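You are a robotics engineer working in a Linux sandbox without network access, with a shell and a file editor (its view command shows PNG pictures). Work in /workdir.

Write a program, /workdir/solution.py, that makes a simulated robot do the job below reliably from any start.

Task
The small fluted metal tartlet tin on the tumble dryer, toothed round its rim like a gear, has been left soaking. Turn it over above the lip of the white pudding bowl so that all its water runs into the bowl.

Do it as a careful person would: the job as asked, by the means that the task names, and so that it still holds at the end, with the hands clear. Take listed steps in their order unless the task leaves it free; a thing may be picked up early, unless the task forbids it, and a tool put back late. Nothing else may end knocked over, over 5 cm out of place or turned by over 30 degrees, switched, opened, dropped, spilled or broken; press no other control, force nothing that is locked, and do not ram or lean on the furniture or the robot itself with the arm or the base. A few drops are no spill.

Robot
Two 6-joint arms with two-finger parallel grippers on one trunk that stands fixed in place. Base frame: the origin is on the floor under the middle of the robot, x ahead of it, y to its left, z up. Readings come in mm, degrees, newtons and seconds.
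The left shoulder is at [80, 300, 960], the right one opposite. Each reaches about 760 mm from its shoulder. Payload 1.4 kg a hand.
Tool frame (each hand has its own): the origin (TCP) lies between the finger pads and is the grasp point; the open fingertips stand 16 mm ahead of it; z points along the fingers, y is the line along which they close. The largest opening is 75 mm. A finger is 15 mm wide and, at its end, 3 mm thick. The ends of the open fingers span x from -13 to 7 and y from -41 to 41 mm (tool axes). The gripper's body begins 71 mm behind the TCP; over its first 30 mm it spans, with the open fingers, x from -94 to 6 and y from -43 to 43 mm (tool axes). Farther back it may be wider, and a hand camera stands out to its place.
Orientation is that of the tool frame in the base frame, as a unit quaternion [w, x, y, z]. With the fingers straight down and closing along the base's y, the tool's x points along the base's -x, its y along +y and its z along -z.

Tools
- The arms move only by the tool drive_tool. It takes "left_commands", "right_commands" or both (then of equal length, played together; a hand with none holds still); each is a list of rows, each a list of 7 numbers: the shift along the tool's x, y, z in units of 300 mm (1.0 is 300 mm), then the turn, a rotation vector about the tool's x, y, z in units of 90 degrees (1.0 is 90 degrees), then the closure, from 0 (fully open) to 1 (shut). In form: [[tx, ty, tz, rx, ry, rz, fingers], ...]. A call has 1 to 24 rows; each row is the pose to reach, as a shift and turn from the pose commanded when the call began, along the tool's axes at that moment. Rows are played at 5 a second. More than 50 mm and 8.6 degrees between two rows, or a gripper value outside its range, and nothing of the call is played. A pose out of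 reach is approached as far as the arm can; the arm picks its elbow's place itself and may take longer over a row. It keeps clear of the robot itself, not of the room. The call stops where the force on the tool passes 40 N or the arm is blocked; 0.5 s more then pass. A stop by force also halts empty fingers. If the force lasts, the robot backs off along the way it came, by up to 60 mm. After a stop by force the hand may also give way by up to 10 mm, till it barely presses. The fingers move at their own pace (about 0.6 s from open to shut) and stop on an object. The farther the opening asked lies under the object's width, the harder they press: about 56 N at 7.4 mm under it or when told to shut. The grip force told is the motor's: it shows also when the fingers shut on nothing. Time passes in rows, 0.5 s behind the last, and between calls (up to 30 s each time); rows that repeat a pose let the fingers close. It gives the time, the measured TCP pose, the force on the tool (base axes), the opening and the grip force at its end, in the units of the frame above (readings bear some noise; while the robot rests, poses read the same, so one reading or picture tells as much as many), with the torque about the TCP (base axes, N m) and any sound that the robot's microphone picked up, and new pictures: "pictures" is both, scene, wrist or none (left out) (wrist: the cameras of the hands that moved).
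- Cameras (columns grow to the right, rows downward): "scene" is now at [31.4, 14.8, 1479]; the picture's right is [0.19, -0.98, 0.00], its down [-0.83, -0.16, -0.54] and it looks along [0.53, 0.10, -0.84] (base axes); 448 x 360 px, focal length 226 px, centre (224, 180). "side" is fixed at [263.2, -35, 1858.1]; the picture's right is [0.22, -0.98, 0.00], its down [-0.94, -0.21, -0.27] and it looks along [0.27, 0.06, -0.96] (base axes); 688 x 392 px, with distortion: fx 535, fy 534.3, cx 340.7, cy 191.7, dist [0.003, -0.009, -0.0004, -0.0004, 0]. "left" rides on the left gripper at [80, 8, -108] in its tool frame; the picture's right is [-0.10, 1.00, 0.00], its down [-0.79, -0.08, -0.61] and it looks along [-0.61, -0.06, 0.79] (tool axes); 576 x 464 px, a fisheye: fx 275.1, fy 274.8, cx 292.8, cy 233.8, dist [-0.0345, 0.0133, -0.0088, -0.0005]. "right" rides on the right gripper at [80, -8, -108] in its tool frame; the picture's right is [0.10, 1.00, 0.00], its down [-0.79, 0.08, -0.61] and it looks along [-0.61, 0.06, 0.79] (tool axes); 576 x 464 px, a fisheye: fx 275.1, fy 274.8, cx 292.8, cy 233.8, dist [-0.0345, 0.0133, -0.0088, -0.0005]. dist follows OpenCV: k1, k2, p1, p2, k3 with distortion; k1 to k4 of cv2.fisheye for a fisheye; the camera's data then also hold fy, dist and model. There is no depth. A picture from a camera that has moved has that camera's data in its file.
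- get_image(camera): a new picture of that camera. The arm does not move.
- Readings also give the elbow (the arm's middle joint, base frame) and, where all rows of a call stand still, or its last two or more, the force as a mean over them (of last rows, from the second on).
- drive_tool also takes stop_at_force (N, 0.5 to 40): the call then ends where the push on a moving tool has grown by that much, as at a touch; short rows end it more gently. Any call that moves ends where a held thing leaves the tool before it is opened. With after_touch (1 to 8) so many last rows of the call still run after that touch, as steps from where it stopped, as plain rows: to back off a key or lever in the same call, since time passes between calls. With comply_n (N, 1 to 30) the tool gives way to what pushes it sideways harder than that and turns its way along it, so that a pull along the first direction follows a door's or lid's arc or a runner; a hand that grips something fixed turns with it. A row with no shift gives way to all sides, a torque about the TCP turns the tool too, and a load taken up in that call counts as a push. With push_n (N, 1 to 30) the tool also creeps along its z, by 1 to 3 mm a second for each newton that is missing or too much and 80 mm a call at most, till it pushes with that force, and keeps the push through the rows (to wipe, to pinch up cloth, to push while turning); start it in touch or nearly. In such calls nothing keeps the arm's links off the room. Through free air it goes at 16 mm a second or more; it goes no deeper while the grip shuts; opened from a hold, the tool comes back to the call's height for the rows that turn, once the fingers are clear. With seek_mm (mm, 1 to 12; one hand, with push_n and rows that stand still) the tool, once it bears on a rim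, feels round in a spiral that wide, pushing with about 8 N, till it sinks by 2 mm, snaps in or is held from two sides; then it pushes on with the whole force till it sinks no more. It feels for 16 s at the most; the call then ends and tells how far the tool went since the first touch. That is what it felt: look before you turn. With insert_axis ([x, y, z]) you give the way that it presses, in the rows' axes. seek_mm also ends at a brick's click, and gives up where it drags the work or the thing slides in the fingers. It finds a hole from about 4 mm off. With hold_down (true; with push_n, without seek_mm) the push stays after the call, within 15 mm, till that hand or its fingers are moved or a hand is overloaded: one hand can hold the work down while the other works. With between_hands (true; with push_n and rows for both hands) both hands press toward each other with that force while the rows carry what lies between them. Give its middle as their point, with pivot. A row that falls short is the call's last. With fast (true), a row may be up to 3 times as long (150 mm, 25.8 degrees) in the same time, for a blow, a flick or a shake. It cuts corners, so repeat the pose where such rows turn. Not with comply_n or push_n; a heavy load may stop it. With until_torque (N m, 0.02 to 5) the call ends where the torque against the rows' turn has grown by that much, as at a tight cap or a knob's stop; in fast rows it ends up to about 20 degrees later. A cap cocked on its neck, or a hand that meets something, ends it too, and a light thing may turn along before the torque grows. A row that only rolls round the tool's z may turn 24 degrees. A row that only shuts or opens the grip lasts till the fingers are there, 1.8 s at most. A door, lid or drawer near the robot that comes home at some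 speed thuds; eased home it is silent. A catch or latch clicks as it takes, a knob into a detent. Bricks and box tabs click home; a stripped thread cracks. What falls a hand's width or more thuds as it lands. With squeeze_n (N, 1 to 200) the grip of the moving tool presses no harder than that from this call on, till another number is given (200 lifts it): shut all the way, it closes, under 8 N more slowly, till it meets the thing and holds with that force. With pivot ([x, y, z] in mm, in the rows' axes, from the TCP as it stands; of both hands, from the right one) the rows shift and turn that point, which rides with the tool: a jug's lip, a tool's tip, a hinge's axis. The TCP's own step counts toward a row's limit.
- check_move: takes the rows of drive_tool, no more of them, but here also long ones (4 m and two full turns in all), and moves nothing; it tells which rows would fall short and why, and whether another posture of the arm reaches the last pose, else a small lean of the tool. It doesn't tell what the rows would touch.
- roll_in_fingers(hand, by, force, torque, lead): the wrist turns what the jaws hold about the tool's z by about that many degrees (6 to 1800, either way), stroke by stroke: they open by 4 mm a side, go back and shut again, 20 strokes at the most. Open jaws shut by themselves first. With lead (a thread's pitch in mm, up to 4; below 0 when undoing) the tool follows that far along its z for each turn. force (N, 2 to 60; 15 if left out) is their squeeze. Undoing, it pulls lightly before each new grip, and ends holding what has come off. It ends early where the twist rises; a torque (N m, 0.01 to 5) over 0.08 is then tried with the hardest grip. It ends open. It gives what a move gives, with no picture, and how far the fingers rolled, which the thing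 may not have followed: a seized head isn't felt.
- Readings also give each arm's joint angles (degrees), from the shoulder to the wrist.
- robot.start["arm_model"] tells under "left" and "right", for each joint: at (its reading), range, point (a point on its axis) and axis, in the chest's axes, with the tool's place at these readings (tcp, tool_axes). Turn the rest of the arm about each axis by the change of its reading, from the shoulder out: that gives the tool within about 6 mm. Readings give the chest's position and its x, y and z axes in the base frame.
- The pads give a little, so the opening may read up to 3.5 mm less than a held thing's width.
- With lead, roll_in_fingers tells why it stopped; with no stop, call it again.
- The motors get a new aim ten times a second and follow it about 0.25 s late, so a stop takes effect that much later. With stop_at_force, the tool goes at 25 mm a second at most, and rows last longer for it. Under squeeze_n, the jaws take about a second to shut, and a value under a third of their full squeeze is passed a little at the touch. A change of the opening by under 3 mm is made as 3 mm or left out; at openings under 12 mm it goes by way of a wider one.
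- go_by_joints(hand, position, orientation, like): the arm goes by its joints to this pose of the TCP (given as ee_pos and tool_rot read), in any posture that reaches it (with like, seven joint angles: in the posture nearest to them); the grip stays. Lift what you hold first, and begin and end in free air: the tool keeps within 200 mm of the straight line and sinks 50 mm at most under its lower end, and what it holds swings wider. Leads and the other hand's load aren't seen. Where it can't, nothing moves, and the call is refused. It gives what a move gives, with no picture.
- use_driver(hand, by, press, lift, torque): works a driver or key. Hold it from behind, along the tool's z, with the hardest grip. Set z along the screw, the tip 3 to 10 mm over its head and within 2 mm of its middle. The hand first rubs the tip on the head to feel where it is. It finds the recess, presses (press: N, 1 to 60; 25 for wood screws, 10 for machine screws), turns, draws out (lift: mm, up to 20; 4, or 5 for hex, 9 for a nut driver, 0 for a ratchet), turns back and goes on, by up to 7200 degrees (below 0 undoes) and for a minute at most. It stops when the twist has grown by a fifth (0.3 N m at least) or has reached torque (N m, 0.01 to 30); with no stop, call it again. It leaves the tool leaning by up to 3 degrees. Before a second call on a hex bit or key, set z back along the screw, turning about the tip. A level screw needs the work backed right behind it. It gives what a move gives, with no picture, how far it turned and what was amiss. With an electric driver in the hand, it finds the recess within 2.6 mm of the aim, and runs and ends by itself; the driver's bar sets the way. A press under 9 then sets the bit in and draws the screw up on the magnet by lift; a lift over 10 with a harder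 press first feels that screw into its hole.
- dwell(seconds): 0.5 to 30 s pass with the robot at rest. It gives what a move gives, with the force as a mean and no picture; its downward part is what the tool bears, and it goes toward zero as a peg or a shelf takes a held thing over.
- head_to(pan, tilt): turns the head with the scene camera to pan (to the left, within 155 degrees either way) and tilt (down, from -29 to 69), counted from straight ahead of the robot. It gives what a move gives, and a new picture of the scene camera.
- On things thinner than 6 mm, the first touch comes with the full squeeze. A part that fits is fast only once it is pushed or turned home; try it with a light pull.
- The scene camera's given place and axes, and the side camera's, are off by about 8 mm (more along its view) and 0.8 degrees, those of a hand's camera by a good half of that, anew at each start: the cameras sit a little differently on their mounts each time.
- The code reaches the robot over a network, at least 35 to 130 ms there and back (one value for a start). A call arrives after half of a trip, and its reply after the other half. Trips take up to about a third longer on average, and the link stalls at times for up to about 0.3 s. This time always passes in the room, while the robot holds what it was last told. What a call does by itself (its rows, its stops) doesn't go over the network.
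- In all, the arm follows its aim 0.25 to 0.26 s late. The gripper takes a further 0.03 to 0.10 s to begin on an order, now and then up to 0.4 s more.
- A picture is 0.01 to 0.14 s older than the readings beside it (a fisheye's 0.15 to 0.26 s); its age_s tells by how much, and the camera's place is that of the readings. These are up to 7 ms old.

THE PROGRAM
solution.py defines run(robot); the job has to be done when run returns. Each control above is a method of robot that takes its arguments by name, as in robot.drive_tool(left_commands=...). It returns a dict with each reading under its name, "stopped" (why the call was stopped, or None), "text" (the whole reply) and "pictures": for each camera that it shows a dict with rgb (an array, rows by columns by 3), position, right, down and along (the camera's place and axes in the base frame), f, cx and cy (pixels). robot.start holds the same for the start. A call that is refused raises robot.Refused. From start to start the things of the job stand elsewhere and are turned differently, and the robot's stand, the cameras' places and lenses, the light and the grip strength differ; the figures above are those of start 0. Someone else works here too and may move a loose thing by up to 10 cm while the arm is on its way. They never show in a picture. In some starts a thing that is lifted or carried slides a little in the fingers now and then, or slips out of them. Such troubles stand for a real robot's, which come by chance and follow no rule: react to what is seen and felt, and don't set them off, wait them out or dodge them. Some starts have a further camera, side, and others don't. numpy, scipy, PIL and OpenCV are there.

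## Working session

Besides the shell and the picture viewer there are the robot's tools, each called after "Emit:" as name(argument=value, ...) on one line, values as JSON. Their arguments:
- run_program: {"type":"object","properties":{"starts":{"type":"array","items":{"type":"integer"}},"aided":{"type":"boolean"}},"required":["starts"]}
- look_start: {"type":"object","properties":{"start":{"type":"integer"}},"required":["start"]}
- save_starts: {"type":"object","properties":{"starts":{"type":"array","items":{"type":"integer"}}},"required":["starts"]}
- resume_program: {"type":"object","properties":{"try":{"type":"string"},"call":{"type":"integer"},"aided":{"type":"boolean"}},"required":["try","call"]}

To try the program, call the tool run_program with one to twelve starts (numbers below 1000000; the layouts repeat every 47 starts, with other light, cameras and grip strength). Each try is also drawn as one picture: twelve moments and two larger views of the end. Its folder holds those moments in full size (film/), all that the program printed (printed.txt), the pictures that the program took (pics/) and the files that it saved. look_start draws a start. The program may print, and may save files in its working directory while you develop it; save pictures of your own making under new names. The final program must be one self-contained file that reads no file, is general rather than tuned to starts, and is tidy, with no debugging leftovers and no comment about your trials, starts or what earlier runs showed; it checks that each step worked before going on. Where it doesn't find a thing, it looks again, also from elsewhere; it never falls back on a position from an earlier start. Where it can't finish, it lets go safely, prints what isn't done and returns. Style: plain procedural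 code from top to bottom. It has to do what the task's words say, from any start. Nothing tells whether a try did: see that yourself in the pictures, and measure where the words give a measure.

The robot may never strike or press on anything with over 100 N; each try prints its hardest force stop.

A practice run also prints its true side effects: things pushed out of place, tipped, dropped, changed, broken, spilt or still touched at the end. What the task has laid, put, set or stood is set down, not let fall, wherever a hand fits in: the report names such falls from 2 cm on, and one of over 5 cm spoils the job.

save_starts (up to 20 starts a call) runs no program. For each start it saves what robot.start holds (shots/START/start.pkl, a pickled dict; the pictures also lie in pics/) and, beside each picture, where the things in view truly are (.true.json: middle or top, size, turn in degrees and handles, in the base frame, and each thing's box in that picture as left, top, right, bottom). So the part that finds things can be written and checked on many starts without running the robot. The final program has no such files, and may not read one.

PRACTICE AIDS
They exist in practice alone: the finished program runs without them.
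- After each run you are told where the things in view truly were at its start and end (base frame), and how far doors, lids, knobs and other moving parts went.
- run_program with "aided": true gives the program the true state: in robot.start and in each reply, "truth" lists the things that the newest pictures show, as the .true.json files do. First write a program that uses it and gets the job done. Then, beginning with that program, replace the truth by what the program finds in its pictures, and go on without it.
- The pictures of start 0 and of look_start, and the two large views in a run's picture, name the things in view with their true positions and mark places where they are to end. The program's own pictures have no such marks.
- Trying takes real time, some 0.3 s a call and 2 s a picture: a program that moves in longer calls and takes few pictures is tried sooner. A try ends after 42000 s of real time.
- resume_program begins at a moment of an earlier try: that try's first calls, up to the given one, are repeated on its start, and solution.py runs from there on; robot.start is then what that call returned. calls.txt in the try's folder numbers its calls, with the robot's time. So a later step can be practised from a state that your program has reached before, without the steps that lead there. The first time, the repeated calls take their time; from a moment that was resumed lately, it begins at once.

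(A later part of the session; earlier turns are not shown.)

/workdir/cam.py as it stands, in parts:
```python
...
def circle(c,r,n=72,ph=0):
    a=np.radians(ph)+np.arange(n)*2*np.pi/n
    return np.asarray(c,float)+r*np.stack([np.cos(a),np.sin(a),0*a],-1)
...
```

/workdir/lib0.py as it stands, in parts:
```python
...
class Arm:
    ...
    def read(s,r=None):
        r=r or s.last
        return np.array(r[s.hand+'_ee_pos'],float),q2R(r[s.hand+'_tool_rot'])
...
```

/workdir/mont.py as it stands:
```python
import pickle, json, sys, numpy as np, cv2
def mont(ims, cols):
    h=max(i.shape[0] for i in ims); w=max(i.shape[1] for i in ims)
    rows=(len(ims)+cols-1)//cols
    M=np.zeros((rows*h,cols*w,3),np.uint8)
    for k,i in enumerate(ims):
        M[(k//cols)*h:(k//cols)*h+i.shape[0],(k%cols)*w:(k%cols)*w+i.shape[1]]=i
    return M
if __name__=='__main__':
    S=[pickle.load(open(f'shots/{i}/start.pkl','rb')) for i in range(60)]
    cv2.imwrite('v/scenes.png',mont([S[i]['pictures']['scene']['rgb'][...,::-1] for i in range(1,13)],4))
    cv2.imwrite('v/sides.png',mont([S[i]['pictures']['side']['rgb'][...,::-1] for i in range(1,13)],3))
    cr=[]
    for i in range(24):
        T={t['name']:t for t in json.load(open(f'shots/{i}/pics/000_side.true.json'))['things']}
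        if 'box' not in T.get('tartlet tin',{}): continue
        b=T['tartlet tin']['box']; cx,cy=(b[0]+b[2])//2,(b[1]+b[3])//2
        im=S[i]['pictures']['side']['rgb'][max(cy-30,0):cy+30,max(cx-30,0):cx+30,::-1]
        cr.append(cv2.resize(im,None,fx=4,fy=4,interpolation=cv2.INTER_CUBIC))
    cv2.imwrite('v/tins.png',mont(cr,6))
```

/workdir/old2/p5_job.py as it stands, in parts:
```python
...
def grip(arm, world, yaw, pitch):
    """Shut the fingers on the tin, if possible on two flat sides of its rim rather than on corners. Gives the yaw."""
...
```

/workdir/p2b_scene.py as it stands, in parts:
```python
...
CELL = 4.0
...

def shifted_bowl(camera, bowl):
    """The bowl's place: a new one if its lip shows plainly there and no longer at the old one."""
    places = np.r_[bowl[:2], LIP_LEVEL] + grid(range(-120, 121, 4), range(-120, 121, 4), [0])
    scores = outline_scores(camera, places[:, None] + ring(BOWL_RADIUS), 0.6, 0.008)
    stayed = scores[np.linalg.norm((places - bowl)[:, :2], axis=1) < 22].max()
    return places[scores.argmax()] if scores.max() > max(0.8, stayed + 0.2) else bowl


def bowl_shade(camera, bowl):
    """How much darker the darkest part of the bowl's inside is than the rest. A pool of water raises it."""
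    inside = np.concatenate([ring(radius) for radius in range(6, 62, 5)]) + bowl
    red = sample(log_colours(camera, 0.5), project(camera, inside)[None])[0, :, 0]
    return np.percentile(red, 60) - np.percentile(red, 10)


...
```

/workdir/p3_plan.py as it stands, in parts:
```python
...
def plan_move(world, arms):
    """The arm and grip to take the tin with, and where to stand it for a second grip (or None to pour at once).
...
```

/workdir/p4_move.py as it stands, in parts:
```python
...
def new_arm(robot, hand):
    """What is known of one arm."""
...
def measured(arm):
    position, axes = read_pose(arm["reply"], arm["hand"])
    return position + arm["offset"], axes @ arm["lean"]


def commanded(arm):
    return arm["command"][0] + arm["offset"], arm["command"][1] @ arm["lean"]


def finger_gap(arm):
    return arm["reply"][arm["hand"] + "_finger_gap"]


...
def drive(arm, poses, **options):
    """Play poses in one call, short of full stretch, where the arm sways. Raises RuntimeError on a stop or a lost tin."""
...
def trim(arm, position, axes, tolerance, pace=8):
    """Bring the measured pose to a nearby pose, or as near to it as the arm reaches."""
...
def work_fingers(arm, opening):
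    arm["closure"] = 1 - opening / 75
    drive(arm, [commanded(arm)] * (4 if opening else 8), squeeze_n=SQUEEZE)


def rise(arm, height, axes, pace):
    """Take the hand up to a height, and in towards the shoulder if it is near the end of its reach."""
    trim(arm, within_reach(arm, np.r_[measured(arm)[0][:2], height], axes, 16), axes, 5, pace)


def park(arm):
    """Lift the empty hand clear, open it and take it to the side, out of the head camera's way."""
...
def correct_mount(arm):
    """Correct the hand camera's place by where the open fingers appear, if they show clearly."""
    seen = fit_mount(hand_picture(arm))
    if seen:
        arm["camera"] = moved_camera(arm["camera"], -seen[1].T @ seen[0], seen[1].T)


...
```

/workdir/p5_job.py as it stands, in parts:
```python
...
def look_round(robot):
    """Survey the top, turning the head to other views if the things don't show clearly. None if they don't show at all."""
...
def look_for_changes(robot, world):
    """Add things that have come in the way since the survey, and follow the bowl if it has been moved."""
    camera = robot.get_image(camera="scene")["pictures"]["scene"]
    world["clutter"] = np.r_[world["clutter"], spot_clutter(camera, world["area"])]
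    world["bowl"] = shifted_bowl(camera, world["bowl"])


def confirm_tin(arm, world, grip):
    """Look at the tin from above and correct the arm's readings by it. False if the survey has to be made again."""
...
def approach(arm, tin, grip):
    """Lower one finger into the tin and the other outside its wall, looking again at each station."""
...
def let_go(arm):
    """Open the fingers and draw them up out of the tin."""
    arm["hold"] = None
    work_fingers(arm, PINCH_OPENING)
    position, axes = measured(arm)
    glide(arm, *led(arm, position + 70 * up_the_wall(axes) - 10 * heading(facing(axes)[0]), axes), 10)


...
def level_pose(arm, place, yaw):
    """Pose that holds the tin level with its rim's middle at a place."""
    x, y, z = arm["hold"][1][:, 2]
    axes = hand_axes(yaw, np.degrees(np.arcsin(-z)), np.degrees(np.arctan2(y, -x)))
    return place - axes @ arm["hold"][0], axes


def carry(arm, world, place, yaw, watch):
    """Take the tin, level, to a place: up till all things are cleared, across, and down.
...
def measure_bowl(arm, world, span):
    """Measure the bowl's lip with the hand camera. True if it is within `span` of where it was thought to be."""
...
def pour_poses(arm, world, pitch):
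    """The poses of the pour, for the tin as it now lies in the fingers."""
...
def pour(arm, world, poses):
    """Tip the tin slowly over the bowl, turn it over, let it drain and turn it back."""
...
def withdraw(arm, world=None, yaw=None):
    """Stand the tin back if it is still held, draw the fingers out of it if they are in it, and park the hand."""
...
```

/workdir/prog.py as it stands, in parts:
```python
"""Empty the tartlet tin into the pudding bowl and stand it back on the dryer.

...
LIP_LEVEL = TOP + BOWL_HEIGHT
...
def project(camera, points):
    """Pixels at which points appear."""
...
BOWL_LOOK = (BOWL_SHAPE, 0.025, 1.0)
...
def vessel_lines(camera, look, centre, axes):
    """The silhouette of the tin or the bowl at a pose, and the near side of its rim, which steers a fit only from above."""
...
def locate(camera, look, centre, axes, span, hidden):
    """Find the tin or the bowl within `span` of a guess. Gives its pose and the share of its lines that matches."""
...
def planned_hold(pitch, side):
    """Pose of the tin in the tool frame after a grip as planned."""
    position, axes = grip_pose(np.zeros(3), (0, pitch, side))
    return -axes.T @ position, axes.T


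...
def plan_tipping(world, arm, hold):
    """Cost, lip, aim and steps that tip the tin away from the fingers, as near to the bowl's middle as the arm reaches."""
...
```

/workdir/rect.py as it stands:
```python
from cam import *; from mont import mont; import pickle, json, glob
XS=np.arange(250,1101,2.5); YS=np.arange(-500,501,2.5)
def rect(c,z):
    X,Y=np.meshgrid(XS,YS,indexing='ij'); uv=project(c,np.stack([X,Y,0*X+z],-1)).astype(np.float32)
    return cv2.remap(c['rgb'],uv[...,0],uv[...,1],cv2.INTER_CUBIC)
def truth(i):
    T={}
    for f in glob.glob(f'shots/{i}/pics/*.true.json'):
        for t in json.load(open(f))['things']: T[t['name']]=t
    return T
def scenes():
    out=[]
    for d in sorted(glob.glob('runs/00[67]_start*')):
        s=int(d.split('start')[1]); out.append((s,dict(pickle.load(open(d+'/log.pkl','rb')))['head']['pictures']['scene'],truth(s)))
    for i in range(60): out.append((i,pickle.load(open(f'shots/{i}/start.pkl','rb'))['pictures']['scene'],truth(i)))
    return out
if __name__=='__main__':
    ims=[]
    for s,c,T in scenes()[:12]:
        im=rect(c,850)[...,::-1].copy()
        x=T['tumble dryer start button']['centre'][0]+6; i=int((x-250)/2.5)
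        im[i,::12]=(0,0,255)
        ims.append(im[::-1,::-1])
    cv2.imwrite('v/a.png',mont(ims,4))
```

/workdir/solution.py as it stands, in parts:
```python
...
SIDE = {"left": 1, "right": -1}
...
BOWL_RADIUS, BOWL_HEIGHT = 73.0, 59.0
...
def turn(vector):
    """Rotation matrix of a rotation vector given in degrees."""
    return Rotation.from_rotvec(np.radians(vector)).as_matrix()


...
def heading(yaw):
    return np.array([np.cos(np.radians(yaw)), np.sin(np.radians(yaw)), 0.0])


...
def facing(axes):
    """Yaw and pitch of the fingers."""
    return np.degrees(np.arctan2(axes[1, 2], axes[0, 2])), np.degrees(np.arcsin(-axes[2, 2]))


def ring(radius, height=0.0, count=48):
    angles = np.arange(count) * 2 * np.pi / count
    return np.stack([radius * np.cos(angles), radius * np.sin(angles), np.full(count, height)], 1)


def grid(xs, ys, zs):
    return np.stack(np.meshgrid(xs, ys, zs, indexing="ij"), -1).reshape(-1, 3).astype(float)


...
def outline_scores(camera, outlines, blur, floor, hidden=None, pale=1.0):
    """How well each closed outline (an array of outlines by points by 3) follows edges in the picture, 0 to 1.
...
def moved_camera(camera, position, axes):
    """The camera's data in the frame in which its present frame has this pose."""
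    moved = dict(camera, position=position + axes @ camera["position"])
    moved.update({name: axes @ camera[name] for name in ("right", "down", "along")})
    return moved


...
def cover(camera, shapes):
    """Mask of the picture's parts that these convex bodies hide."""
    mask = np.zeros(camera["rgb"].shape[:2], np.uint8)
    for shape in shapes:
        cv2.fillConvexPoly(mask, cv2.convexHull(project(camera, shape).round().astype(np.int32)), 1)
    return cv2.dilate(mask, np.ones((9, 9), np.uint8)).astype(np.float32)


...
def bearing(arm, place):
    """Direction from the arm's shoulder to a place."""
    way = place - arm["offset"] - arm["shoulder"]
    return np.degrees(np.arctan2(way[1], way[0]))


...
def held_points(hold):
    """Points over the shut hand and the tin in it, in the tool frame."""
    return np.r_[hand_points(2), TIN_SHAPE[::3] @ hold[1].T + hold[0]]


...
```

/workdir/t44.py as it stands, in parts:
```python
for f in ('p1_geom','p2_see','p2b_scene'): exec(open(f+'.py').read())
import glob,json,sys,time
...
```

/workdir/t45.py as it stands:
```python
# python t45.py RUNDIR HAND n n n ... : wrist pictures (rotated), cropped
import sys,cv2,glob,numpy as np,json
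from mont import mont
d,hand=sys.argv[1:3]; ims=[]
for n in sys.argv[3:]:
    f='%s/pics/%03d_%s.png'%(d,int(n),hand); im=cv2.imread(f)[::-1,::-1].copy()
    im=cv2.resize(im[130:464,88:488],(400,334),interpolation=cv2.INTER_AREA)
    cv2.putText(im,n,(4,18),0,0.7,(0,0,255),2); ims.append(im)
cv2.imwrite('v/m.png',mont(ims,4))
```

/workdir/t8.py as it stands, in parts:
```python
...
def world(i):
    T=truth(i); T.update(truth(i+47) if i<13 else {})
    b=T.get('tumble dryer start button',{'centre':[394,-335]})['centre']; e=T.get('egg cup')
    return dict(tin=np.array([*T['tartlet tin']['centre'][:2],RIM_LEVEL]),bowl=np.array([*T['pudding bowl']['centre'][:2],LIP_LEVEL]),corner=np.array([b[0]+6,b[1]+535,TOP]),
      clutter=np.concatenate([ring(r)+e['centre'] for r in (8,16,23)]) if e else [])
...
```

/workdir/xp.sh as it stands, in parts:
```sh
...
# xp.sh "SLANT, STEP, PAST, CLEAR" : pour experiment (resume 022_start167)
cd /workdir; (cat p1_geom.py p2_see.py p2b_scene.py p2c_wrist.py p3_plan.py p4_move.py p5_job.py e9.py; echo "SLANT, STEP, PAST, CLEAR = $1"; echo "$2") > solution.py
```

```bash
cd /workdir && cat > t46.py <<'E'
# refit bowl in final-build pictures (no mount correction): python t46.py RUNDIR HAND n..
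for f in ('p1_geom','p2_see','p2b_scene','p2c_wrist','p3_plan'): exec(open(f+'.py').read())
import sys,json,glob
from PIL import Image
from mont import mont
from rect import truth
np.set_printoptions(precision=1,suppress=True,linewidth=200)
def load(f):
    c=json.load(open(f[:-4]+'.json')); c={k:(np.array(v) if isinstance(v,list) else v) for k,v in c.items()}; c['rgb']=np.array(Image.open(f).convert('RGB')); return c
d,hand=sys.argv[1:3]; b=np.r_[truth(int(d.split('start')[1])%47)['pudding bowl']['centre'][:2],LIP_LEVEL]; ims=[]
for n in sys.argv[3:]:
    c=load('%s/pics/%03d_%s.png'%(d,int(n),hand))
    hid=np.zeros((464,576),np.float32); cv2.fillConvexPoly(hid,np.array([[280,200],[290,160],[340,155],[405,190],[400,215],[330,245],[330,400],[250,400]]),1)
    p,a,s=locate(c,BOWL_LOOK,b,np.eye(3),135,hid); print(n,p-b,round(s,2))
    im=c['rgb'][...,::-1].copy()
    for l in vessel_lines(c,BOWL_LOOK,p,a):
        for q in project(c,l[0])[::2]: cv2.circle(im,tuple(q.round().astype(int)),1,(0,0,255),-1)
    im=im[::-1,::-1][130:464,88:488].copy(); cv2.putText(im,n,(4,18),0,0.7,(0,0,255),2); ims.append(im)
cv2.imwrite('v/m.png',mont(ims,4))
E
python t46.py runs/037_start232 right 60 66 71 157 162 167 577 649; python - <<'E'
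import os
os.chdir('/workdir')
for f in ('p1_geom','p2_see','p2b_scene','p2c_wrist','p3_plan'): exec(open(f+'.py').read())
def note(*a): pass
arm={"shoulder":np.array([60.,-300,960]),"offset":np.zeros(3),"lean":np.eye(3)}
for pitch in (45,40,35,27,20):
  for side in (1,-1):
    print(pitch,side,[plan_tipping({'bowl':np.array([x,-196.,909]),'corner':np.array([400,300,850.]),'clutter':[]},arm,planned_hold(pitch,side))[0] for x in (380,400,420,450,480,523,560)])
E
```

```text
60 [14.8 -3.1 -8.1] 0.35
66 [ 4.9 -0.5  0.6] 0.46
71 [-110.4  -33.9  -28.7] 0.52
157 [-115.1  -37.1  -26.5] 0.49
162 [ 8.2 -0.2 -2.2] 0.35
167 [-115.7  -32.2  -25.7] 0.46
577 [-90.6 -47.4 -37.4] 0.63
649 [-99.2 -42.  -31.3] 0.6
45 1 [0, 0, 0, 0, 0, 0, 0]
45 -1 [0, 0, 0, 0, 0, 0, 0]
40 1 [0, 0, 0, 0, 0, 0, 0]
40 -1 [0, 0, 0, 0, 0, 0, 0]
35 1 [inf, inf, inf, inf, inf, 0, 0]
35 -1 [inf, inf, inf, inf, inf, 0, 0]
27 1 [inf, inf, inf, inf, inf, inf, inf]
27 -1 [inf, inf, inf, inf, inf, inf, inf]
20 1 [inf, inf, inf, inf, inf, inf, inf]
20 -1 [inf, inf, inf, inf, inf, inf, inf]
```

View /workdir/v/m.png

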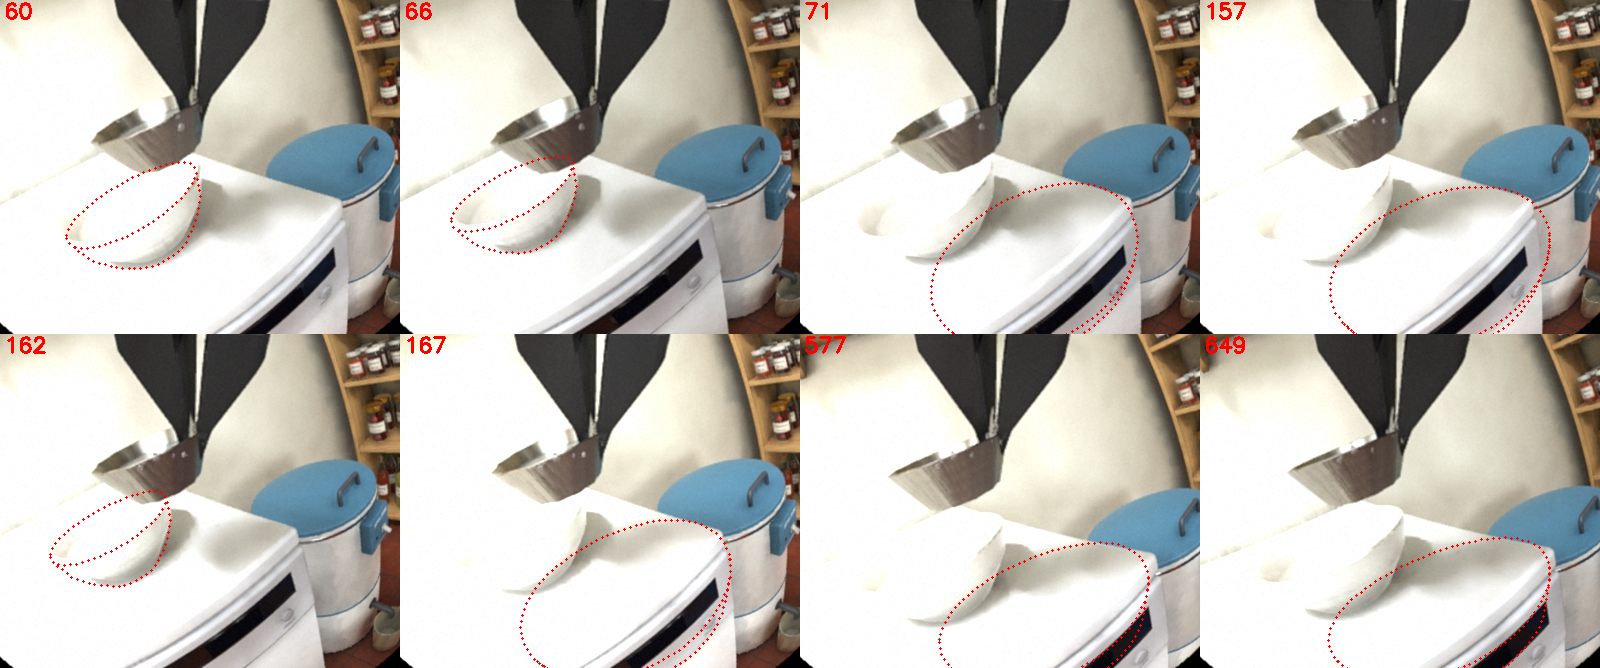

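```bash
cd /workdir && mkdir -p old4 && cp p*.py old4/ && grep -n "work_fingers\|SQUEEZE" p*.py | grep -v prog.py; sed -n '/^def pinch/,/^def level_pose/p;/^def measure_bowl/,/^def pour(/p' p5_job.py; sed -n '/^def sight/,/^def align/p' p4_move.py
```

```text
p4_move.py:5:SQUEEZE = 56
p4_move.py:101:def work_fingers(arm, opening):
p4_move.py:103:    drive(arm, [commanded(arm)] * (4 if opening else 8), squeeze_n=SQUEEZE)
p5_job.py:39:    work_fingers(arm, PINCH_OPENING)
p5_job.py:77:    work_fingers(arm, PINCH_OPENING)
p5_job.py:86:        work_fingers(arm, 0)
def pinch(arm, world, grip):
    """Shut the fingers on the tin's wall, if possible on a flat of it rather than on a corner. Gives the grip."""
    for tries_left in (2, 1, 0):
        approach(arm, world["tin"], grip)
        work_fingers(arm, 0)
        if not gripping(arm):
            raise RuntimeError("the fingers shut beside the tin's wall")
        cost, other_grip = best_grip(world, arm, world["tin"], *grip[1:], shun=grip[0])
        note("grip", finger_gap(arm), cost, other_grip)
        if finger_gap(arm) < 3.5 or not tries_left or cost > 220:
            break
        let_go(arm)
        grip = other_grip
    position, axes = measured(arm)
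    arm["hold"] = planned_hold(*grip[1:])[0], axes.T
    return grip


def level_pose(arm, place, yaw):
def measure_bowl(arm, world, span):
    """Measure the bowl's lip with the hand camera. True if it is within `span` of where it was thought to be."""
    seen = sight(arm, BOWL_LOOK, world["bowl"], np.eye(3), span)
    if seen is None or np.linalg.norm(seen[0] - world["bowl"]) > span:
        return False
    world["bowl"] = seen[0]
    return True


def pour_poses(arm, world, pitch):
    """The poses of the pour, for the tin as it now lies in the fingers."""
    check_hold(arm)
    poses = plan_pour(world, arm)
    if poses is None:
        arm["too_steep"] = pitch
        raise RuntimeError("the bowl is out of reach with this grip")
    return poses


def reach_bowl(arm, world, pitch):
    """Find the bowl from a little way off, go over it and make sure that it is still there. Gives the poses of the pour."""
    for stand_off in (110, 150, 120):
        yaw = bearing(arm, world["bowl"])
        place = world["bowl"] - stand_off * heading(yaw)
        place[2] = 0
        yaw -= 20 * np.sign(arm["hold"][0][1])
        position, axes = level_pose(arm, place, yaw)
        place[2] = LIP_LEVEL + 45 - position[2] - (held_points(arm["hold"]) @ axes[2]).min()
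        carry(arm, world, place, yaw, check_hold)
        if measure_bowl(arm, world, 135):
            position, axes = pour_poses(arm, world, pitch)[0]
            carry(arm, world, position + axes @ arm["hold"][0], facing(axes)[0], check_hold)
            if measure_bowl(arm, world, 25):
                poses = pour_poses(arm, world, pitch)
                trim(arm, *poses[0], 3)
                return poses
    raise RuntimeError("the bowl isn't where it was seen")


def pour(arm, world, poses):
def sight(arm, look, centre, axes, span):
    """Pose of the tin's rim or the bowl's lip near a guess, by the hand camera. None if it isn't there."""
    picture = hand_picture(arm)
    in_front = finger_shapes(finger_gap(arm))
    if look is BOWL_LOOK:
        in_front.append(TIN_SHAPE @ arm["hold"][1].T + arm["hold"][0])
    centre, axes, share = locate(moved_camera(picture, *measured(arm)), look, centre, axes, span, cover(picture, in_front))
    return (centre, axes) if share > 0.56 else None


def align(arm, seen, tin):
```

```bash
cd /workdir && cmp solution.py old3/solution_037.py && echo "solution.py = 037 build"; for f in p2b_scene p4_move p5_job; do cmp $f.py old4/$f.py; done; python - <<'E'
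def sub(f,old,new):
    s=open(f).read(); assert s.count(old)==1,(f,old); open(f,'w').write(s.replace(old,new))
s=open('p2b_scene.py').read()
sub('p2b_scene.py',s[s.index('def shifted_bowl'):s.index('def bowl_shade')],'''def lip_near(camera, bowl, span):
    """The place within `span` of an earlier one at which the bowl's lip shows best, and how clearly."""
    steps = np.arange(-span, span + 1, CELL)
    places = np.r_[bowl[:2], LIP_LEVEL] + grid(steps, steps, [0])
    scores = outline_scores(camera, places[:, None] + ring(BOWL_RADIUS), 0.6, 0.008)
    return places[scores.argmax()], scores.max()


''')
sub('p5_job.py','''    world["bowl"] = shifted_bowl(camera, world["bowl"])
''','''    bowl, clearness = lip_near(camera, world["bowl"], 120)
    if clearness > max(0.8, lip_near(camera, world["bowl"], 20)[1] + 0.2):
        world["bowl"] = bowl
''')
s=open('p4_move.py').read()
sub('p4_move.py','SQUEEZE = 56\n','SOFT_SQUEEZE, FIRM_SQUEEZES = 3, (12, 25, 56)\n')
sub('p4_move.py',s[s.index('def work_fingers'):s.index('def rise')],'''def work_fingers(arm, opening, squeeze=FIRM_SQUEEZES[-1]):
    arm["closure"] = 1 - opening / 75
    drive(arm, [commanded(arm)] * 4, squeeze_n=squeeze)


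''')
sub('p4_move.py','''    """Pose of the tin's rim or the bowl's lip near a guess, by the hand camera. None if it isn't there."""''',
'''    """Pose of the tin's rim or the bowl's lip by the hand camera, or None. Far from the guess, it has to show more plainly."""''')
sub('p4_move.py','''    centre, axes, share = locate(moved_camera(picture, *measured(arm)), look, centre, axes, span, cover(picture, in_front))
    return (centre, axes) if share > 0.56 else None''','''    place, axes, share = locate(moved_camera(picture, *measured(arm)), look, centre, axes, span, cover(picture, in_front))
    return (place, axes) if share > (0.56 if np.linalg.norm(place - centre) < 35 else 0.72) else None''')
s=open('p5_job.py').read()
sub('p5_job.py',s[s.index('def reach_bowl'):s.index('def pour(')],'''def stand_off(arm, world, swing):
    """Hold the tin short of the bowl and higher than its lip, swung outwards about the shoulder by an angle."""
    shoulder, swing = arm["shoulder"] + arm["offset"], swing * SIDE[arm["hand"]]
    yaw = bearing(arm, world["bowl"]) + swing
    place = (shoulder + turn([0, 0, swing]) @ (world["bowl"] - shoulder) - 110 * heading(yaw)) * [1, 1, 0]
    yaw -= 20 * np.sign(arm["hold"][0][1])
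    position, axes = level_pose(arm, place, yaw)
    place[2] = LIP_LEVEL + 45 - position[2] - (held_points(arm["hold"]) @ axes[2]).min()
    carry(arm, world, place, yaw, check_hold)


def go_over_bowl(arm, world, pitch):
    position, axes = pour_poses(arm, world, pitch)[0]
    carry(arm, world, position + axes @ arm["hold"][0], facing(axes)[0], check_hold)


def reach_bowl(arm, world, pitch):
    """Take the tin over the bowl, which the hand camera measures from a little way off and again from above it.

    Where it can't, as in glaring light, the arm swings out of the way and the head camera looks for the bowl.
    """
    for _ in range(3):
        surveyed = world["bowl"]
        stand_off(arm, world, 0)
        if measure_bowl(arm, world, 135):
            go_over_bowl(arm, world, pitch)
            if measure_bowl(arm, world, 25):
                return
        stand_off(arm, world, 30)
        bowl, clearness = lip_near(arm["robot"].get_image(camera="scene")["pictures"]["scene"], surveyed, 120)
        note("head look", bowl - surveyed, clearness, world["clearness"])
        if clearness < world["clearness"] - 0.15:
            break
        world["bowl"] = bowl
        if np.linalg.norm(bowl - surveyed) < 10:
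            go_over_bowl(arm, world, pitch)
            return
    raise RuntimeError("the bowl isn't where it was seen")


''')
E
sed -n '/^def pour(/,/^def withdraw/p' p5_job.py
```

```text
solution.py = 037 build
def pour(arm, world, poses):
    """Tip the tin slowly over the bowl, turn it over, let it drain and turn it back."""
    for first in range(1, len(poses), 6):
        drive(arm, [led(arm, *pose) for pose in poses[first:first + 6]])
    trim(arm, *poses[-1], 5)
    arm["robot"].dwell(seconds=2)
    world["emptied"] = tilt_of(arm["hold"], measured(arm)[1]) > 80
    note("tilt", tilt_of(arm["hold"], measured(arm)[1]), tilt_of(arm["hold"], poses[-1][1]))
    back = poses[::-1]
    for first in range(1, len(back), 20):
        drive(arm, [(position + 10 * UP, axes) for position, axes in back[first:first + 20]])


def handle_tin(arms, arm, world, grip):
    """Pick the tin up and either empty it and stand it back, or stand it where a second grip reaches the bowl."""
    if not confirm_tin(arm, world, grip):
        return
    look_for_changes(arm["robot"], world)
    plan = plan_move(world, arms)
    if not plan or plan[0] is not arm:
        return
    _, grip, relay = plan
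    yaw, pitch, side = pinch(arm, world, grip)
    check_hold(arm)
    position, axes = measured(arm)
    rise(arm, position[2] + 30, axes, 5)
    if relay is None:
        pour(arm, world, reach_bowl(arm, world, pitch))
        set_down(arm, world, world["tin"], yaw)
    else:
        set_down(arm, world, relay, best_grip(world, arm, relay, pitch, side)[1][0])


def withdraw(arm, world=None, yaw=None):
```

```bash
cd /workdir && python - <<'E'
def sub(f,old,new):
    s=open(f).read(); assert s.count(old)==1,(f,old); open(f,'w').write(s.replace(old,new))
sub('p5_job.py','''    """Tip the tin slowly over the bowl, turn it over, let it drain and turn it back."""
''','''    """Tip the tin slowly over the bowl, turn it over, let it drain and turn it back."""
    trim(arm, *poses[0], 3)
''')
sub('p5_job.py','''        pour(arm, world, reach_bowl(arm, world, pitch))
''','''        reach_bowl(arm, world, pitch)
        pour(arm, world, pour_poses(arm, world, pitch))
''')
E
cat > e11.py <<'E'
# pinch test bed (aided): soft then firm squeeze at many phases
_TXT=open('notes.txt','w')
def note(*a): pass
def thing(r,name): return [x for x in r.get('truth',[]) if x['name']==name][0]
def state(arm):
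    r=arm['robot'].get_image(camera=arm['hand']); t=thing(r,'tartlet tin'); return np.r_[t['centre'],t['yaw'],t['tilt']]
def run(robot):
    arms=[new_arm(robot,h) for h in SIDE]
    for arm in arms: withdraw(arm); correct_mount(arm)
    world=look_round(robot); arm,grip,_=plan_move(world,arms); confirm_tin(arm,world,grip)
    for k in range(NP):
        g=(grip[0]+OFFS[k%len(OFFS)],*grip[1:])
        try: approach(arm,world['tin'],g)
        except RuntimeError as e:
            print(e,file=_TXT); park(arm); world=look_round(robot); confirm_tin(arm,world,grip); continue
        a=measured(arm)[1]; out=-g[2]*a[:,1]; oy=np.degrees(np.arctan2(out[1],out[0])); s0=state(arm)
        line='%2d yaw %4.0f phase %3.0f'%(k,g[0],(oy-s0[3]+30)%60-30)
        for sq in (3,12,25,56):
            work_fingers(arm,0,sq); line+=' | %.1f'%finger_gap(arm)
            if sq in (3,56):
                s=state(arm); line+=' '+str((s-s0).astype(int)).replace('  ',' '); s0=s
        print(line,file=_TXT,flush=True)
        let_go(arm)
    park(arm); robot.get_image(camera='side' if 'side' in robot.start['pictures'] else 'scene')
NP,OFFS=12,(0,-12,-24,-6,-30,-18,6)
E
cat p1_geom.py p2_see.py p2b_scene.py p2c_wrist.py p3_plan.py p4_move.py p5_job.py e11.py > solution.py
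```

```text
(no output)
```

Emit:
run_program(starts=[225,226], aided=true)

```text
start 225: the program ran to its end; ended at 332 s after 285 calls; force stops 0; side effects: none; picture: runs/040_start225/film.png
truly, at the start (base frame, mm): tartlet tin middle [461.0, -85.0, 863.0], turned 69.0 degrees; pudding bowl middle [447.0, -259.0, 880.0], turned -74.0 degrees; washing machine start button middle [364.0, 295.0, 760.0], slid to -0.0 (shut 0.0, open 2.0); tumble dryer start button middle [344.0, -335.0, 760.0], slid to -0.0 (shut 0.0, open 2.0); tumble dryer power button middle [344.0, -230.0, 760.0], slid to -0.0 (shut 0.0, open 2.0); washing machine power button middle [364.0, 400.0, 760.0], slid to -0.0 (shut 0.0, open 2.0); tumble dryer water tank middle [418.0, 108.0, 768.0], slid to 0.0 (shut 0.0, open 200.0); sock middle [619.0, 398.0, 855.0], its own corners (two of the hem, then the upper outer ends) [[476.0, 527.0, 859.0], [553.0, 336.0, 852.0], [800.0, 313.0, 853.0], [799.0, 393.0, 855.0]], the middle of its top edge [571.0, 418.0, 852.0], 100% lying open; tumble dryer program dial middle [336.0, -75.0, 776.0], turned to -0.0 degrees (shut 0.0, open 315.0); washing machine program dial middle [356.0, 555.0, 776.0], turned to -0.0 degrees (shut 0.0, open 315.0); egg cup middle [670.0, -19.0, 877.0], turned -180.0 degrees; sock middle [619.0, 668.0, 855.0], its own corners (two of the hem, then the upper outer ends) [[476.0, 797.0, 859.0], [553.0, 606.0, 852.0], [800.0, 583.0, 853.0], [799.0, 663.0, 855.0]], the middle of its top edge [571.0, 688.0, 852.0], 100% lying open
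truly, at the end (base frame, mm): tartlet tin middle [512.0, -46.0, 863.0], turned 146.0 degrees; pudding bowl middle [447.0, -259.0, 880.0], turned -74.0 degrees; sock middle [619.0, 398.0, 855.0], its own corners (two of the hem, then the upper outer ends) [[476.0, 527.0, 859.0], [553.0, 336.0, 852.0], [800.0, 313.0, 853.0], [799.0, 393.0, 855.0]], the middle of its top edge [571.0, 418.0, 852.0], 100% lying open; washing machine program dial middle [356.0, 555.0, 776.0], turned to -0.0 degrees (shut 0.0, open 315.0); sock middle [619.0, 668.0, 855.0], its own corners (two of the hem, then the upper outer ends) [[476.0, 797.0, 859.0], [553.0, 606.0, 852.0], [800.0, 583.0, 853.0], [799.0, 663.0, 855.0]], the middle of its top edge [571.0, 688.0, 852.0], 100% lying open; tumble dryer program dial middle [336.0, -75.0, 776.0], turned to -0.0 degrees (shut 0.0, open 315.0); tumble dryer water tank middle [418.0, 108.0, 768.0], slid to 0.0 (shut 0.0, open 200.0); washing machine soap drawer middle [447.0, 736.0, 770.0], slid to 0.0 (shut 0.0, open 200.0); egg cup middle [670.0, -19.0, 877.0], turned -180.0 degrees
truly, parts that move: washing machine start button slides from 0 (shut) to 2 (open) mm: -0 at the start, -0 to -0 on the way, -0 at the end; tumble dryer start button slides from 0 (shut) to 2 (open) mm: -0 at the start, -0 to -0 on the way, -0 at the end; tumble dryer power button slides from 0 (shut) to 2 (open) mm: -0 at the start, -0 to -0 on the way, -0 at the end; washing machine power button slides from 0 (shut) to 2 (open) mm: -0 at the start, -0 to -0 on the way, -0 at the end; tumble dryer water tank slides from 0 (shut) to 200 (open) mm: 0 at the start, 0 to 0 on the way, 0 at the end; tumble dryer program dial turns from 0 (shut) to 315 (open) degrees: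 -0 at the start, -0 to -0 on the way, -0 at the end; washing machine program dial turns from 0 (shut) to 315 (open) degrees: -0 at the start, -0 to -0 on the way, -0 at the end; washing machine soap drawer slides from 0 (shut) to 200 (open) mm: 0 at the start, 0 to 0 on the way, 0 at the end

start 226: the program ran to its end; ended at 314 s after 276 calls; force stops 0; side effects: none; picture: runs/040_start226/film.png
truly, at the start (base frame, mm): tartlet tin middle [441.0, 21.0, 863.0], turned -52.0 degrees; pudding bowl middle [739.0, -128.0, 880.0], turned -52.0 degrees; tumble dryer start button middle [394.0, -285.0, 760.0], slid to -0.0 (shut 0.0, open 2.0); washing machine start button middle [414.0, 345.0, 760.0], slid to -0.0 (shut 0.0, open 2.0); tumble dryer power button middle [394.0, -180.0, 760.0], slid to -0.0 (shut 0.0, open 2.0); washing machine power button middle [414.0, 450.0, 760.0], slid to -0.0 (shut 0.0, open 2.0); tumble dryer water tank middle [468.0, 158.0, 768.0], slid to 0.0 (shut 0.0, open 200.0); tumble dryer program dial middle [386.0, -25.0, 776.0], turned to -0.0 degrees (shut 0.0, open 315.0); sock middle [669.0, 448.0, 855.0], its own corners (two of the hem, then the upper outer ends) [[526.0, 577.0, 859.0], [603.0, 386.0, 852.0], [850.0, 363.0, 853.0], [849.0, 443.0, 855.0]], the middle of its top edge [621.0, 468.0, 852.0], 100% lying open; washing machine program dial middle [406.0, 605.0, 776.0], turned to -0.0 degrees (shut 0.0, open 315.0); egg cup middle [762.0, 150.0, 877.0], turned -180.0 degrees
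truly, at the end (base frame, mm): tartlet tin middle [506.0, 23.0, 863.0], turned -132.0 degrees; pudding bowl middle [739.0, -128.0, 880.0], turned -52.0 degrees; washing machine power button middle [414.0, 450.0, 760.0], slid to -0.0 (shut 0.0, open 2.0); washing machine start button middle [414.0, 345.0, 760.0], slid to -0.0 (shut 0.0, open 2.0); washing machine program dial middle [406.0, 605.0, 776.0], turned to -0.0 degrees (shut 0.0, open 315.0); sock middle [669.0, 448.0, 855.0], its own corners (two of the hem, then the upper outer ends) [[526.0, 577.0, 859.0], [603.0, 386.0, 852.0], [850.0, 363.0, 853.0], [849.0, 443.0, 855.0]], the middle of its top edge [621.0, 468.0, 852.0], 100% lying open; tumble dryer water tank middle [468.0, 158.0, 768.0], slid to 0.0 (shut 0.0, open 200.0)
truly, parts that move: tumble dryer start button slides from 0 (shut) to 2 (open) mm: -0 at the start, -0 to -0 on the way, -0 at the end; washing machine start button slides from 0 (shut) to 2 (open) mm: -0 at the start, -0 to -0 on the way, -0 at the end; tumble dryer power button slides from 0 (shut) to 2 (open) mm: -0 at the start, -0 to -0 on the way, -0 at the end; washing machine power button slides from 0 (shut) to 2 (open) mm: -0 at the start, -0 to -0 on the way, -0 at the end; tumble dryer water tank slides from 0 (shut) to 200 (open) mm: 0 at the start, 0 to 0 on the way, 0 at the end; tumble dryer program dial turns from 0 (shut) to 315 (open) degrees: -0 at the start, -0 to -0 on the way, -0 at the end; washing machine program dial turns from 0 (shut) to 315 (open) degrees: -0 at the start, -0 to -0 on the way, -0 at the end; tumble dryer door turns from 0 (shut) to 130 (open) degrees: 0 at the start, 0 to 0 on the way, 0 at the end
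```

```bash
cd /workdir && cp old3/solution_037.py solution.py; cat runs/040_start225/notes.txt; echo; cat runs/040_start226/notes.txt; python - <<'E'
import cv2,glob,numpy as np
from mont import mont
ims=[]
for d in ('runs/040_start225','runs/040_start226'):
    f=sorted(glob.glob(d+'/pics/*_side.png'))[-1]; ims.append(cv2.imread(f)); print(f)
cv2.imwrite('v/m.png',mont(ims,2))
E
```

```text
 0 yaw   32 phase  19 | 6.2 [5 2 1 2 3] | 6.2 | 6.2 | 6.2 [0 0 0 0 0]
the tin isn't where it was seen
 2 yaw    8 phase  -8 | 2.5 [ 7 4 0 20 1] | 2.5 | 2.2 | 1.7 [0 0 0 0 0]
 3 yaw   26 phase -10 | 2.5 [ 4 5 0 18 1] | 2.5 | 2.2 | 1.7 [0 0 0 0 1]
 4 yaw    2 phase   8 | 8.7 [ 5 2 0 11 2] | 8.1 | 8.1 | 8.1 [ 1 0 1 -1 1]
 5 yaw   14 phase   9 | 9.0 [ 5 4 1 11 2] | 7.8 | 7.8 | 7.8 [2 1 0 0 3]
 6 yaw   38 phase  22 | 2.5 [ 0 1 1 -9 3] | 2.5 | 2.2 | 1.7 [0 0 0 0 0]
 7 yaw   32 phase  26 | 2.2 [ 0 3 1 -4 3] | 2.2 | 2.0 | 1.7 [ 0 0 0 -1 0]
 8 yaw   20 phase  19 | 6.7 [6 3 1 3 4] | 5.9 | 5.6 | 4.8 [ 1 0 1 -3 2]
 9 yaw    8 phase   7 | 8.4 [ 6 4 0 16 1] | 7.6 | 7.6 | 7.6 [ 1 0 0 -1 0]
10 yaw   26 phase   9 | 7.3 [5 3 1 2 5] | 7.3 | 7.3 | 7.3 [0 0 0 0 0]
11 yaw    2 phase -18 | 2.5 [ 6 3 0 10 1] | 2.2 | 2.2 | 1.7 [1 0 0 1 0]

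 0 yaw   30 phase -22 | 2.0 [5 1 0 9 1] | 2.0 | 2.0 | 2.0 [0 0 0 0 0]
 1 yaw   18 phase  17 | 1.6 [ 4  1  0 -12  1] | 1.6 | 1.6 | 1.6 [1 0 0 0 0]
 2 yaw    6 phase  17 | 2.2 [ 5 -1  1 -11  3] | 2.2 | 1.9 | 1.6 [ 0 0 0 1 -1]
 3 yaw   24 phase -16 | 8.8 [ 8  2  0 -14  2] | 8.7 | 8.2 | 8.0 [0 0 0 0 0]
 4 yaw   -0 phase -26 | 2.5 [ 3 -3 0 6 1] | 2.4 | 2.1 | 1.8 [0 0 0 0 0]
 5 yaw   12 phase -19 | 7.3 [ 6 1 1 -7 3] | 7.2 | 6.8 | 6.4 [0 0 0 0 0]
 6 yaw   36 phase  10 | 7.8 [ 4 -2 0 -5 1] | 6.9 | 6.9 | 6.9 [0 1 1 0 1]
 7 yaw   30 phase  10 | 2.4 [ 8  2  0 -20  1] | 2.3 | 1.9 | 1.6 [0 0 0 0 0]
 8 yaw   18 phase  19 | 2.5 [ 6  1  0 -11  1] | 2.4 | 2.0 | 1.6 [0 0 0 0 0]
 9 yaw    6 phase  17 | 2.3 [ 3 -2  1 -11  3] | 2.2 | 1.8 | 1.6 [0 0 0 0 0]
10 yaw   24 phase -16 | 8.5 [ 7 2 0 -8 1] | 7.5 | 7.5 | 7.5 [1 1 1 0 2]
11 yaw   -0 phase  28 | 2.0 [ 2 -3 0 0 2] | 2.0 | 2.0 | 2.0 [0 0 0 0 0]
runs/040_start225/pics/322_side.png
runs/040_start226/pics/312_side.png
```

View /workdir/v/m.png

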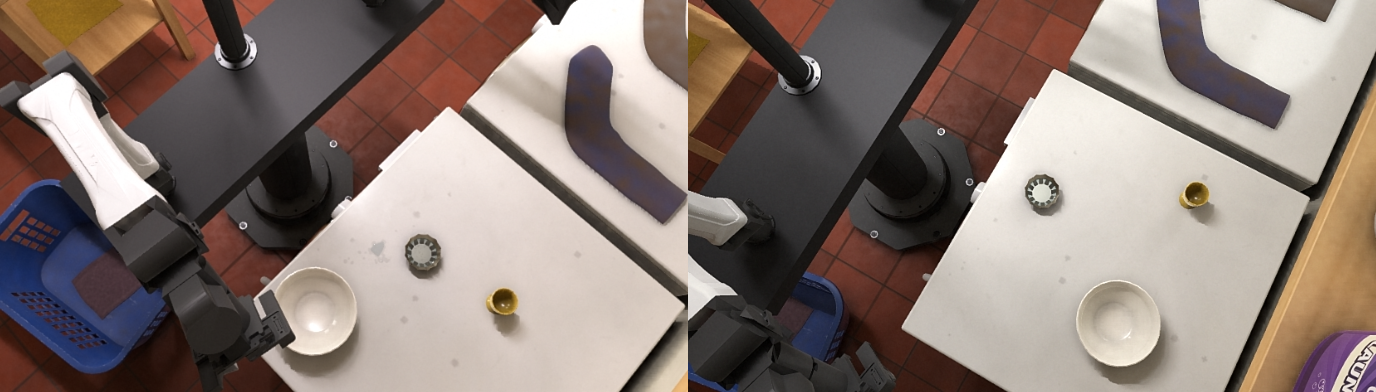

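```bash
cd /workdir && ls runs/040_start225/pics | grep png | head -30 | tr '\n' ' '; sed -n 1,50p runs/040_start225/calls.txt | tr '\n' ';';  python t45.py runs/040_start225 right $(ls runs/040_start225/pics/*_right.png | sed 's/.*pics\///;s/_.*//' | sed -n 6,17p | sed 's/^0*//')
```

```text
000_left.png 000_right.png 000_scene.png 000_side.png 003_left.png 007_right.png 008_scene.png 010_right.png 015_right.png 018_right.png 020_right.png 024_right.png 026_right.png 031_right.png 041_right.png 046_scene.png 048_right.png 054_right.png 057_right.png 059_right.png 061_right.png 064_right.png 068_right.png 077_right.png 081_right.png 087_right.png 091_right.png 094_right.png 098_right.png 107_right.png 1 1.8 s drive_tool;2 4.5 s drive_tool;3 4.5 s get_image;4 6.4 s drive_tool;5 8.9 s drive_tool;6 9.0 s get_image;7 10.5 s head_to;8 14.6 s drive_tool;9 14.7 s get_image;10 17.0 s drive_tool;11 18.0 s drive_tool;12 19.6 s drive_tool;13 19.6 s get_image;14 22.1 s drive_tool;15 22.2 s get_image;16 24.6 s drive_tool;17 24.7 s get_image;18 26.6 s drive_tool;19 27.4 s drive_tool;20 27.5 s get_image;21 30.1 s drive_tool;22 30.1 s get_image;23 31.5 s drive_tool;24 32.9 s drive_tool;25 34.3 s drive_tool;26 34.3 s get_image;27 35.9 s drive_tool;28 38.1 s drive_tool;29 39.5 s drive_tool;30 40.9 s drive_tool;31 41.6 s drive_tool;32 43.2 s drive_tool;33 44.2 s drive_tool;34 44.2 s get_image;35 45.9 s drive_tool;36 46.7 s drive_tool;37 49.7 s drive_tool;38 50.7 s head_to;39 54.5 s drive_tool;40 54.5 s get_image;41 56.8 s drive_tool;42 58.4 s drive_tool;43 60.0 s drive_tool;44 60.9 s drive_tool;45 60.9 s get_image;46 63.0 s drive_tool;47 63.1 s get_image;48 65.9 s drive_tool;49 65.9 s get_image;50 67.9 s drive_tool;
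```

View /workdir/v/m.png

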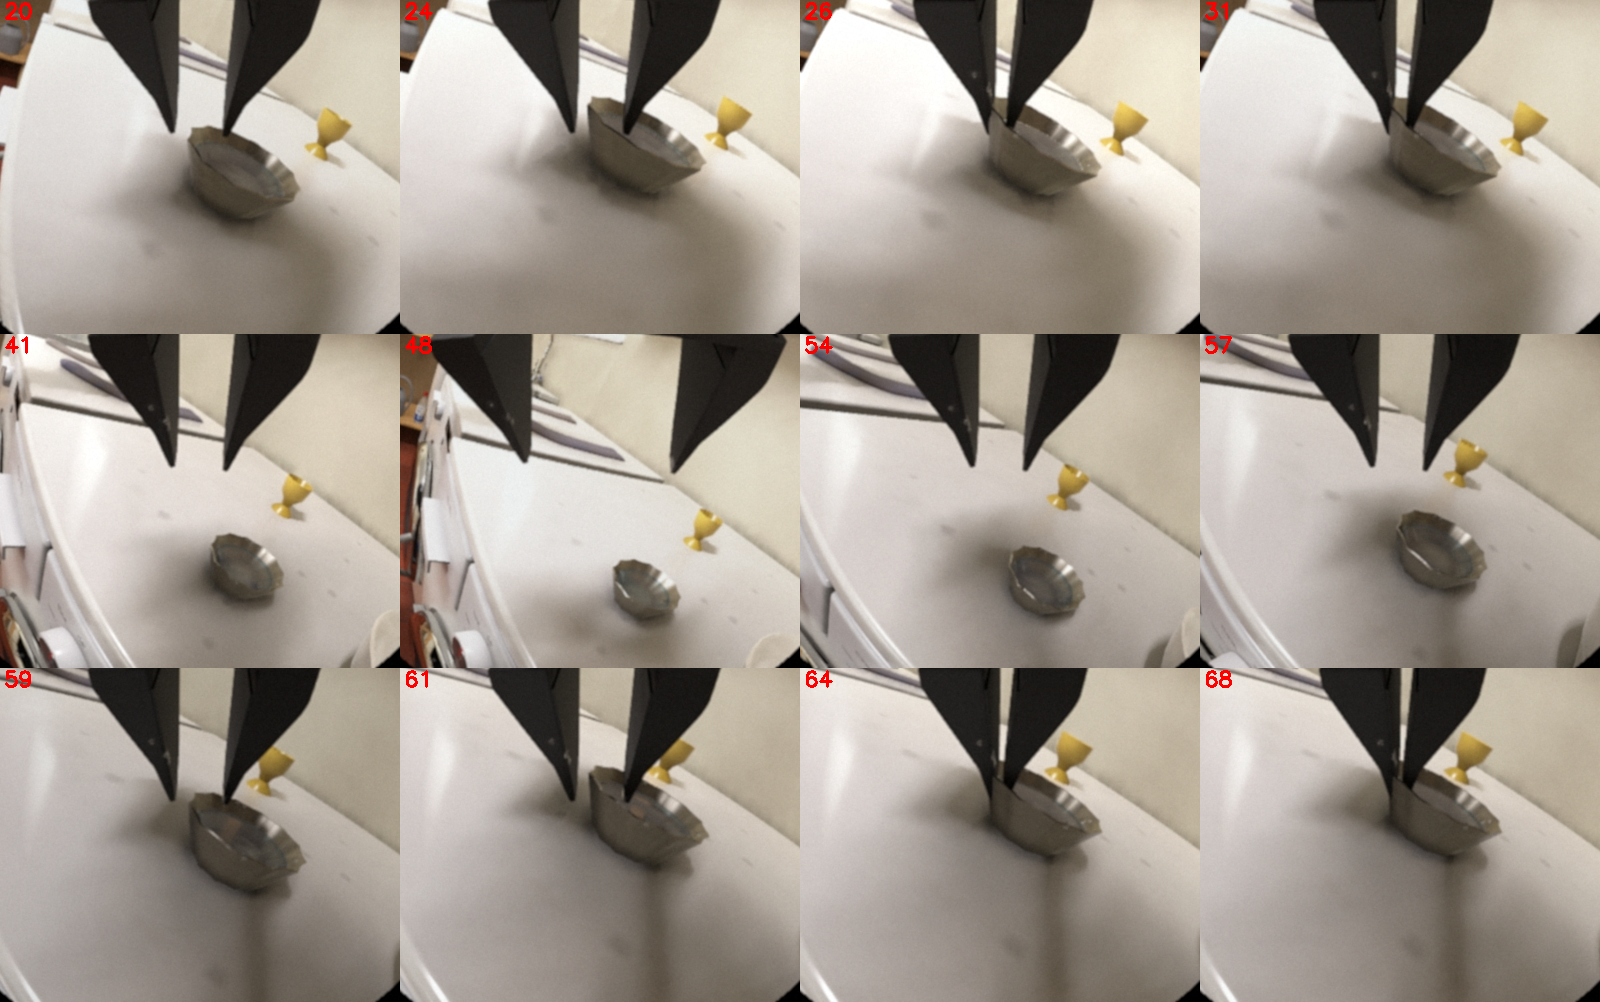

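```bash
cd /workdir && ls runs/040_start225/pics/*_right.png | sed 's/.*pics\///;s/_.*//' | sed -n '18,$p' | sed 's/^0*//' | tr '\n' ' ';  python t45.py runs/040_start225 right $(ls runs/040_start225/pics/*_right.png | sed 's/.*pics\///;s/_.*//' | sed -n '18~6p' | sed 's/^0*//')
```

```text
77 81 87 91 94 98 107 109 111 119 122 126 135 140 143 145 148 152 160 164 166 172 175 179 187 192 196 207 210 214 223 225 230 236 238 242 250 254 257 260 262 266 274 277 279 284 286 291 298 301 305 308 310 314 
```

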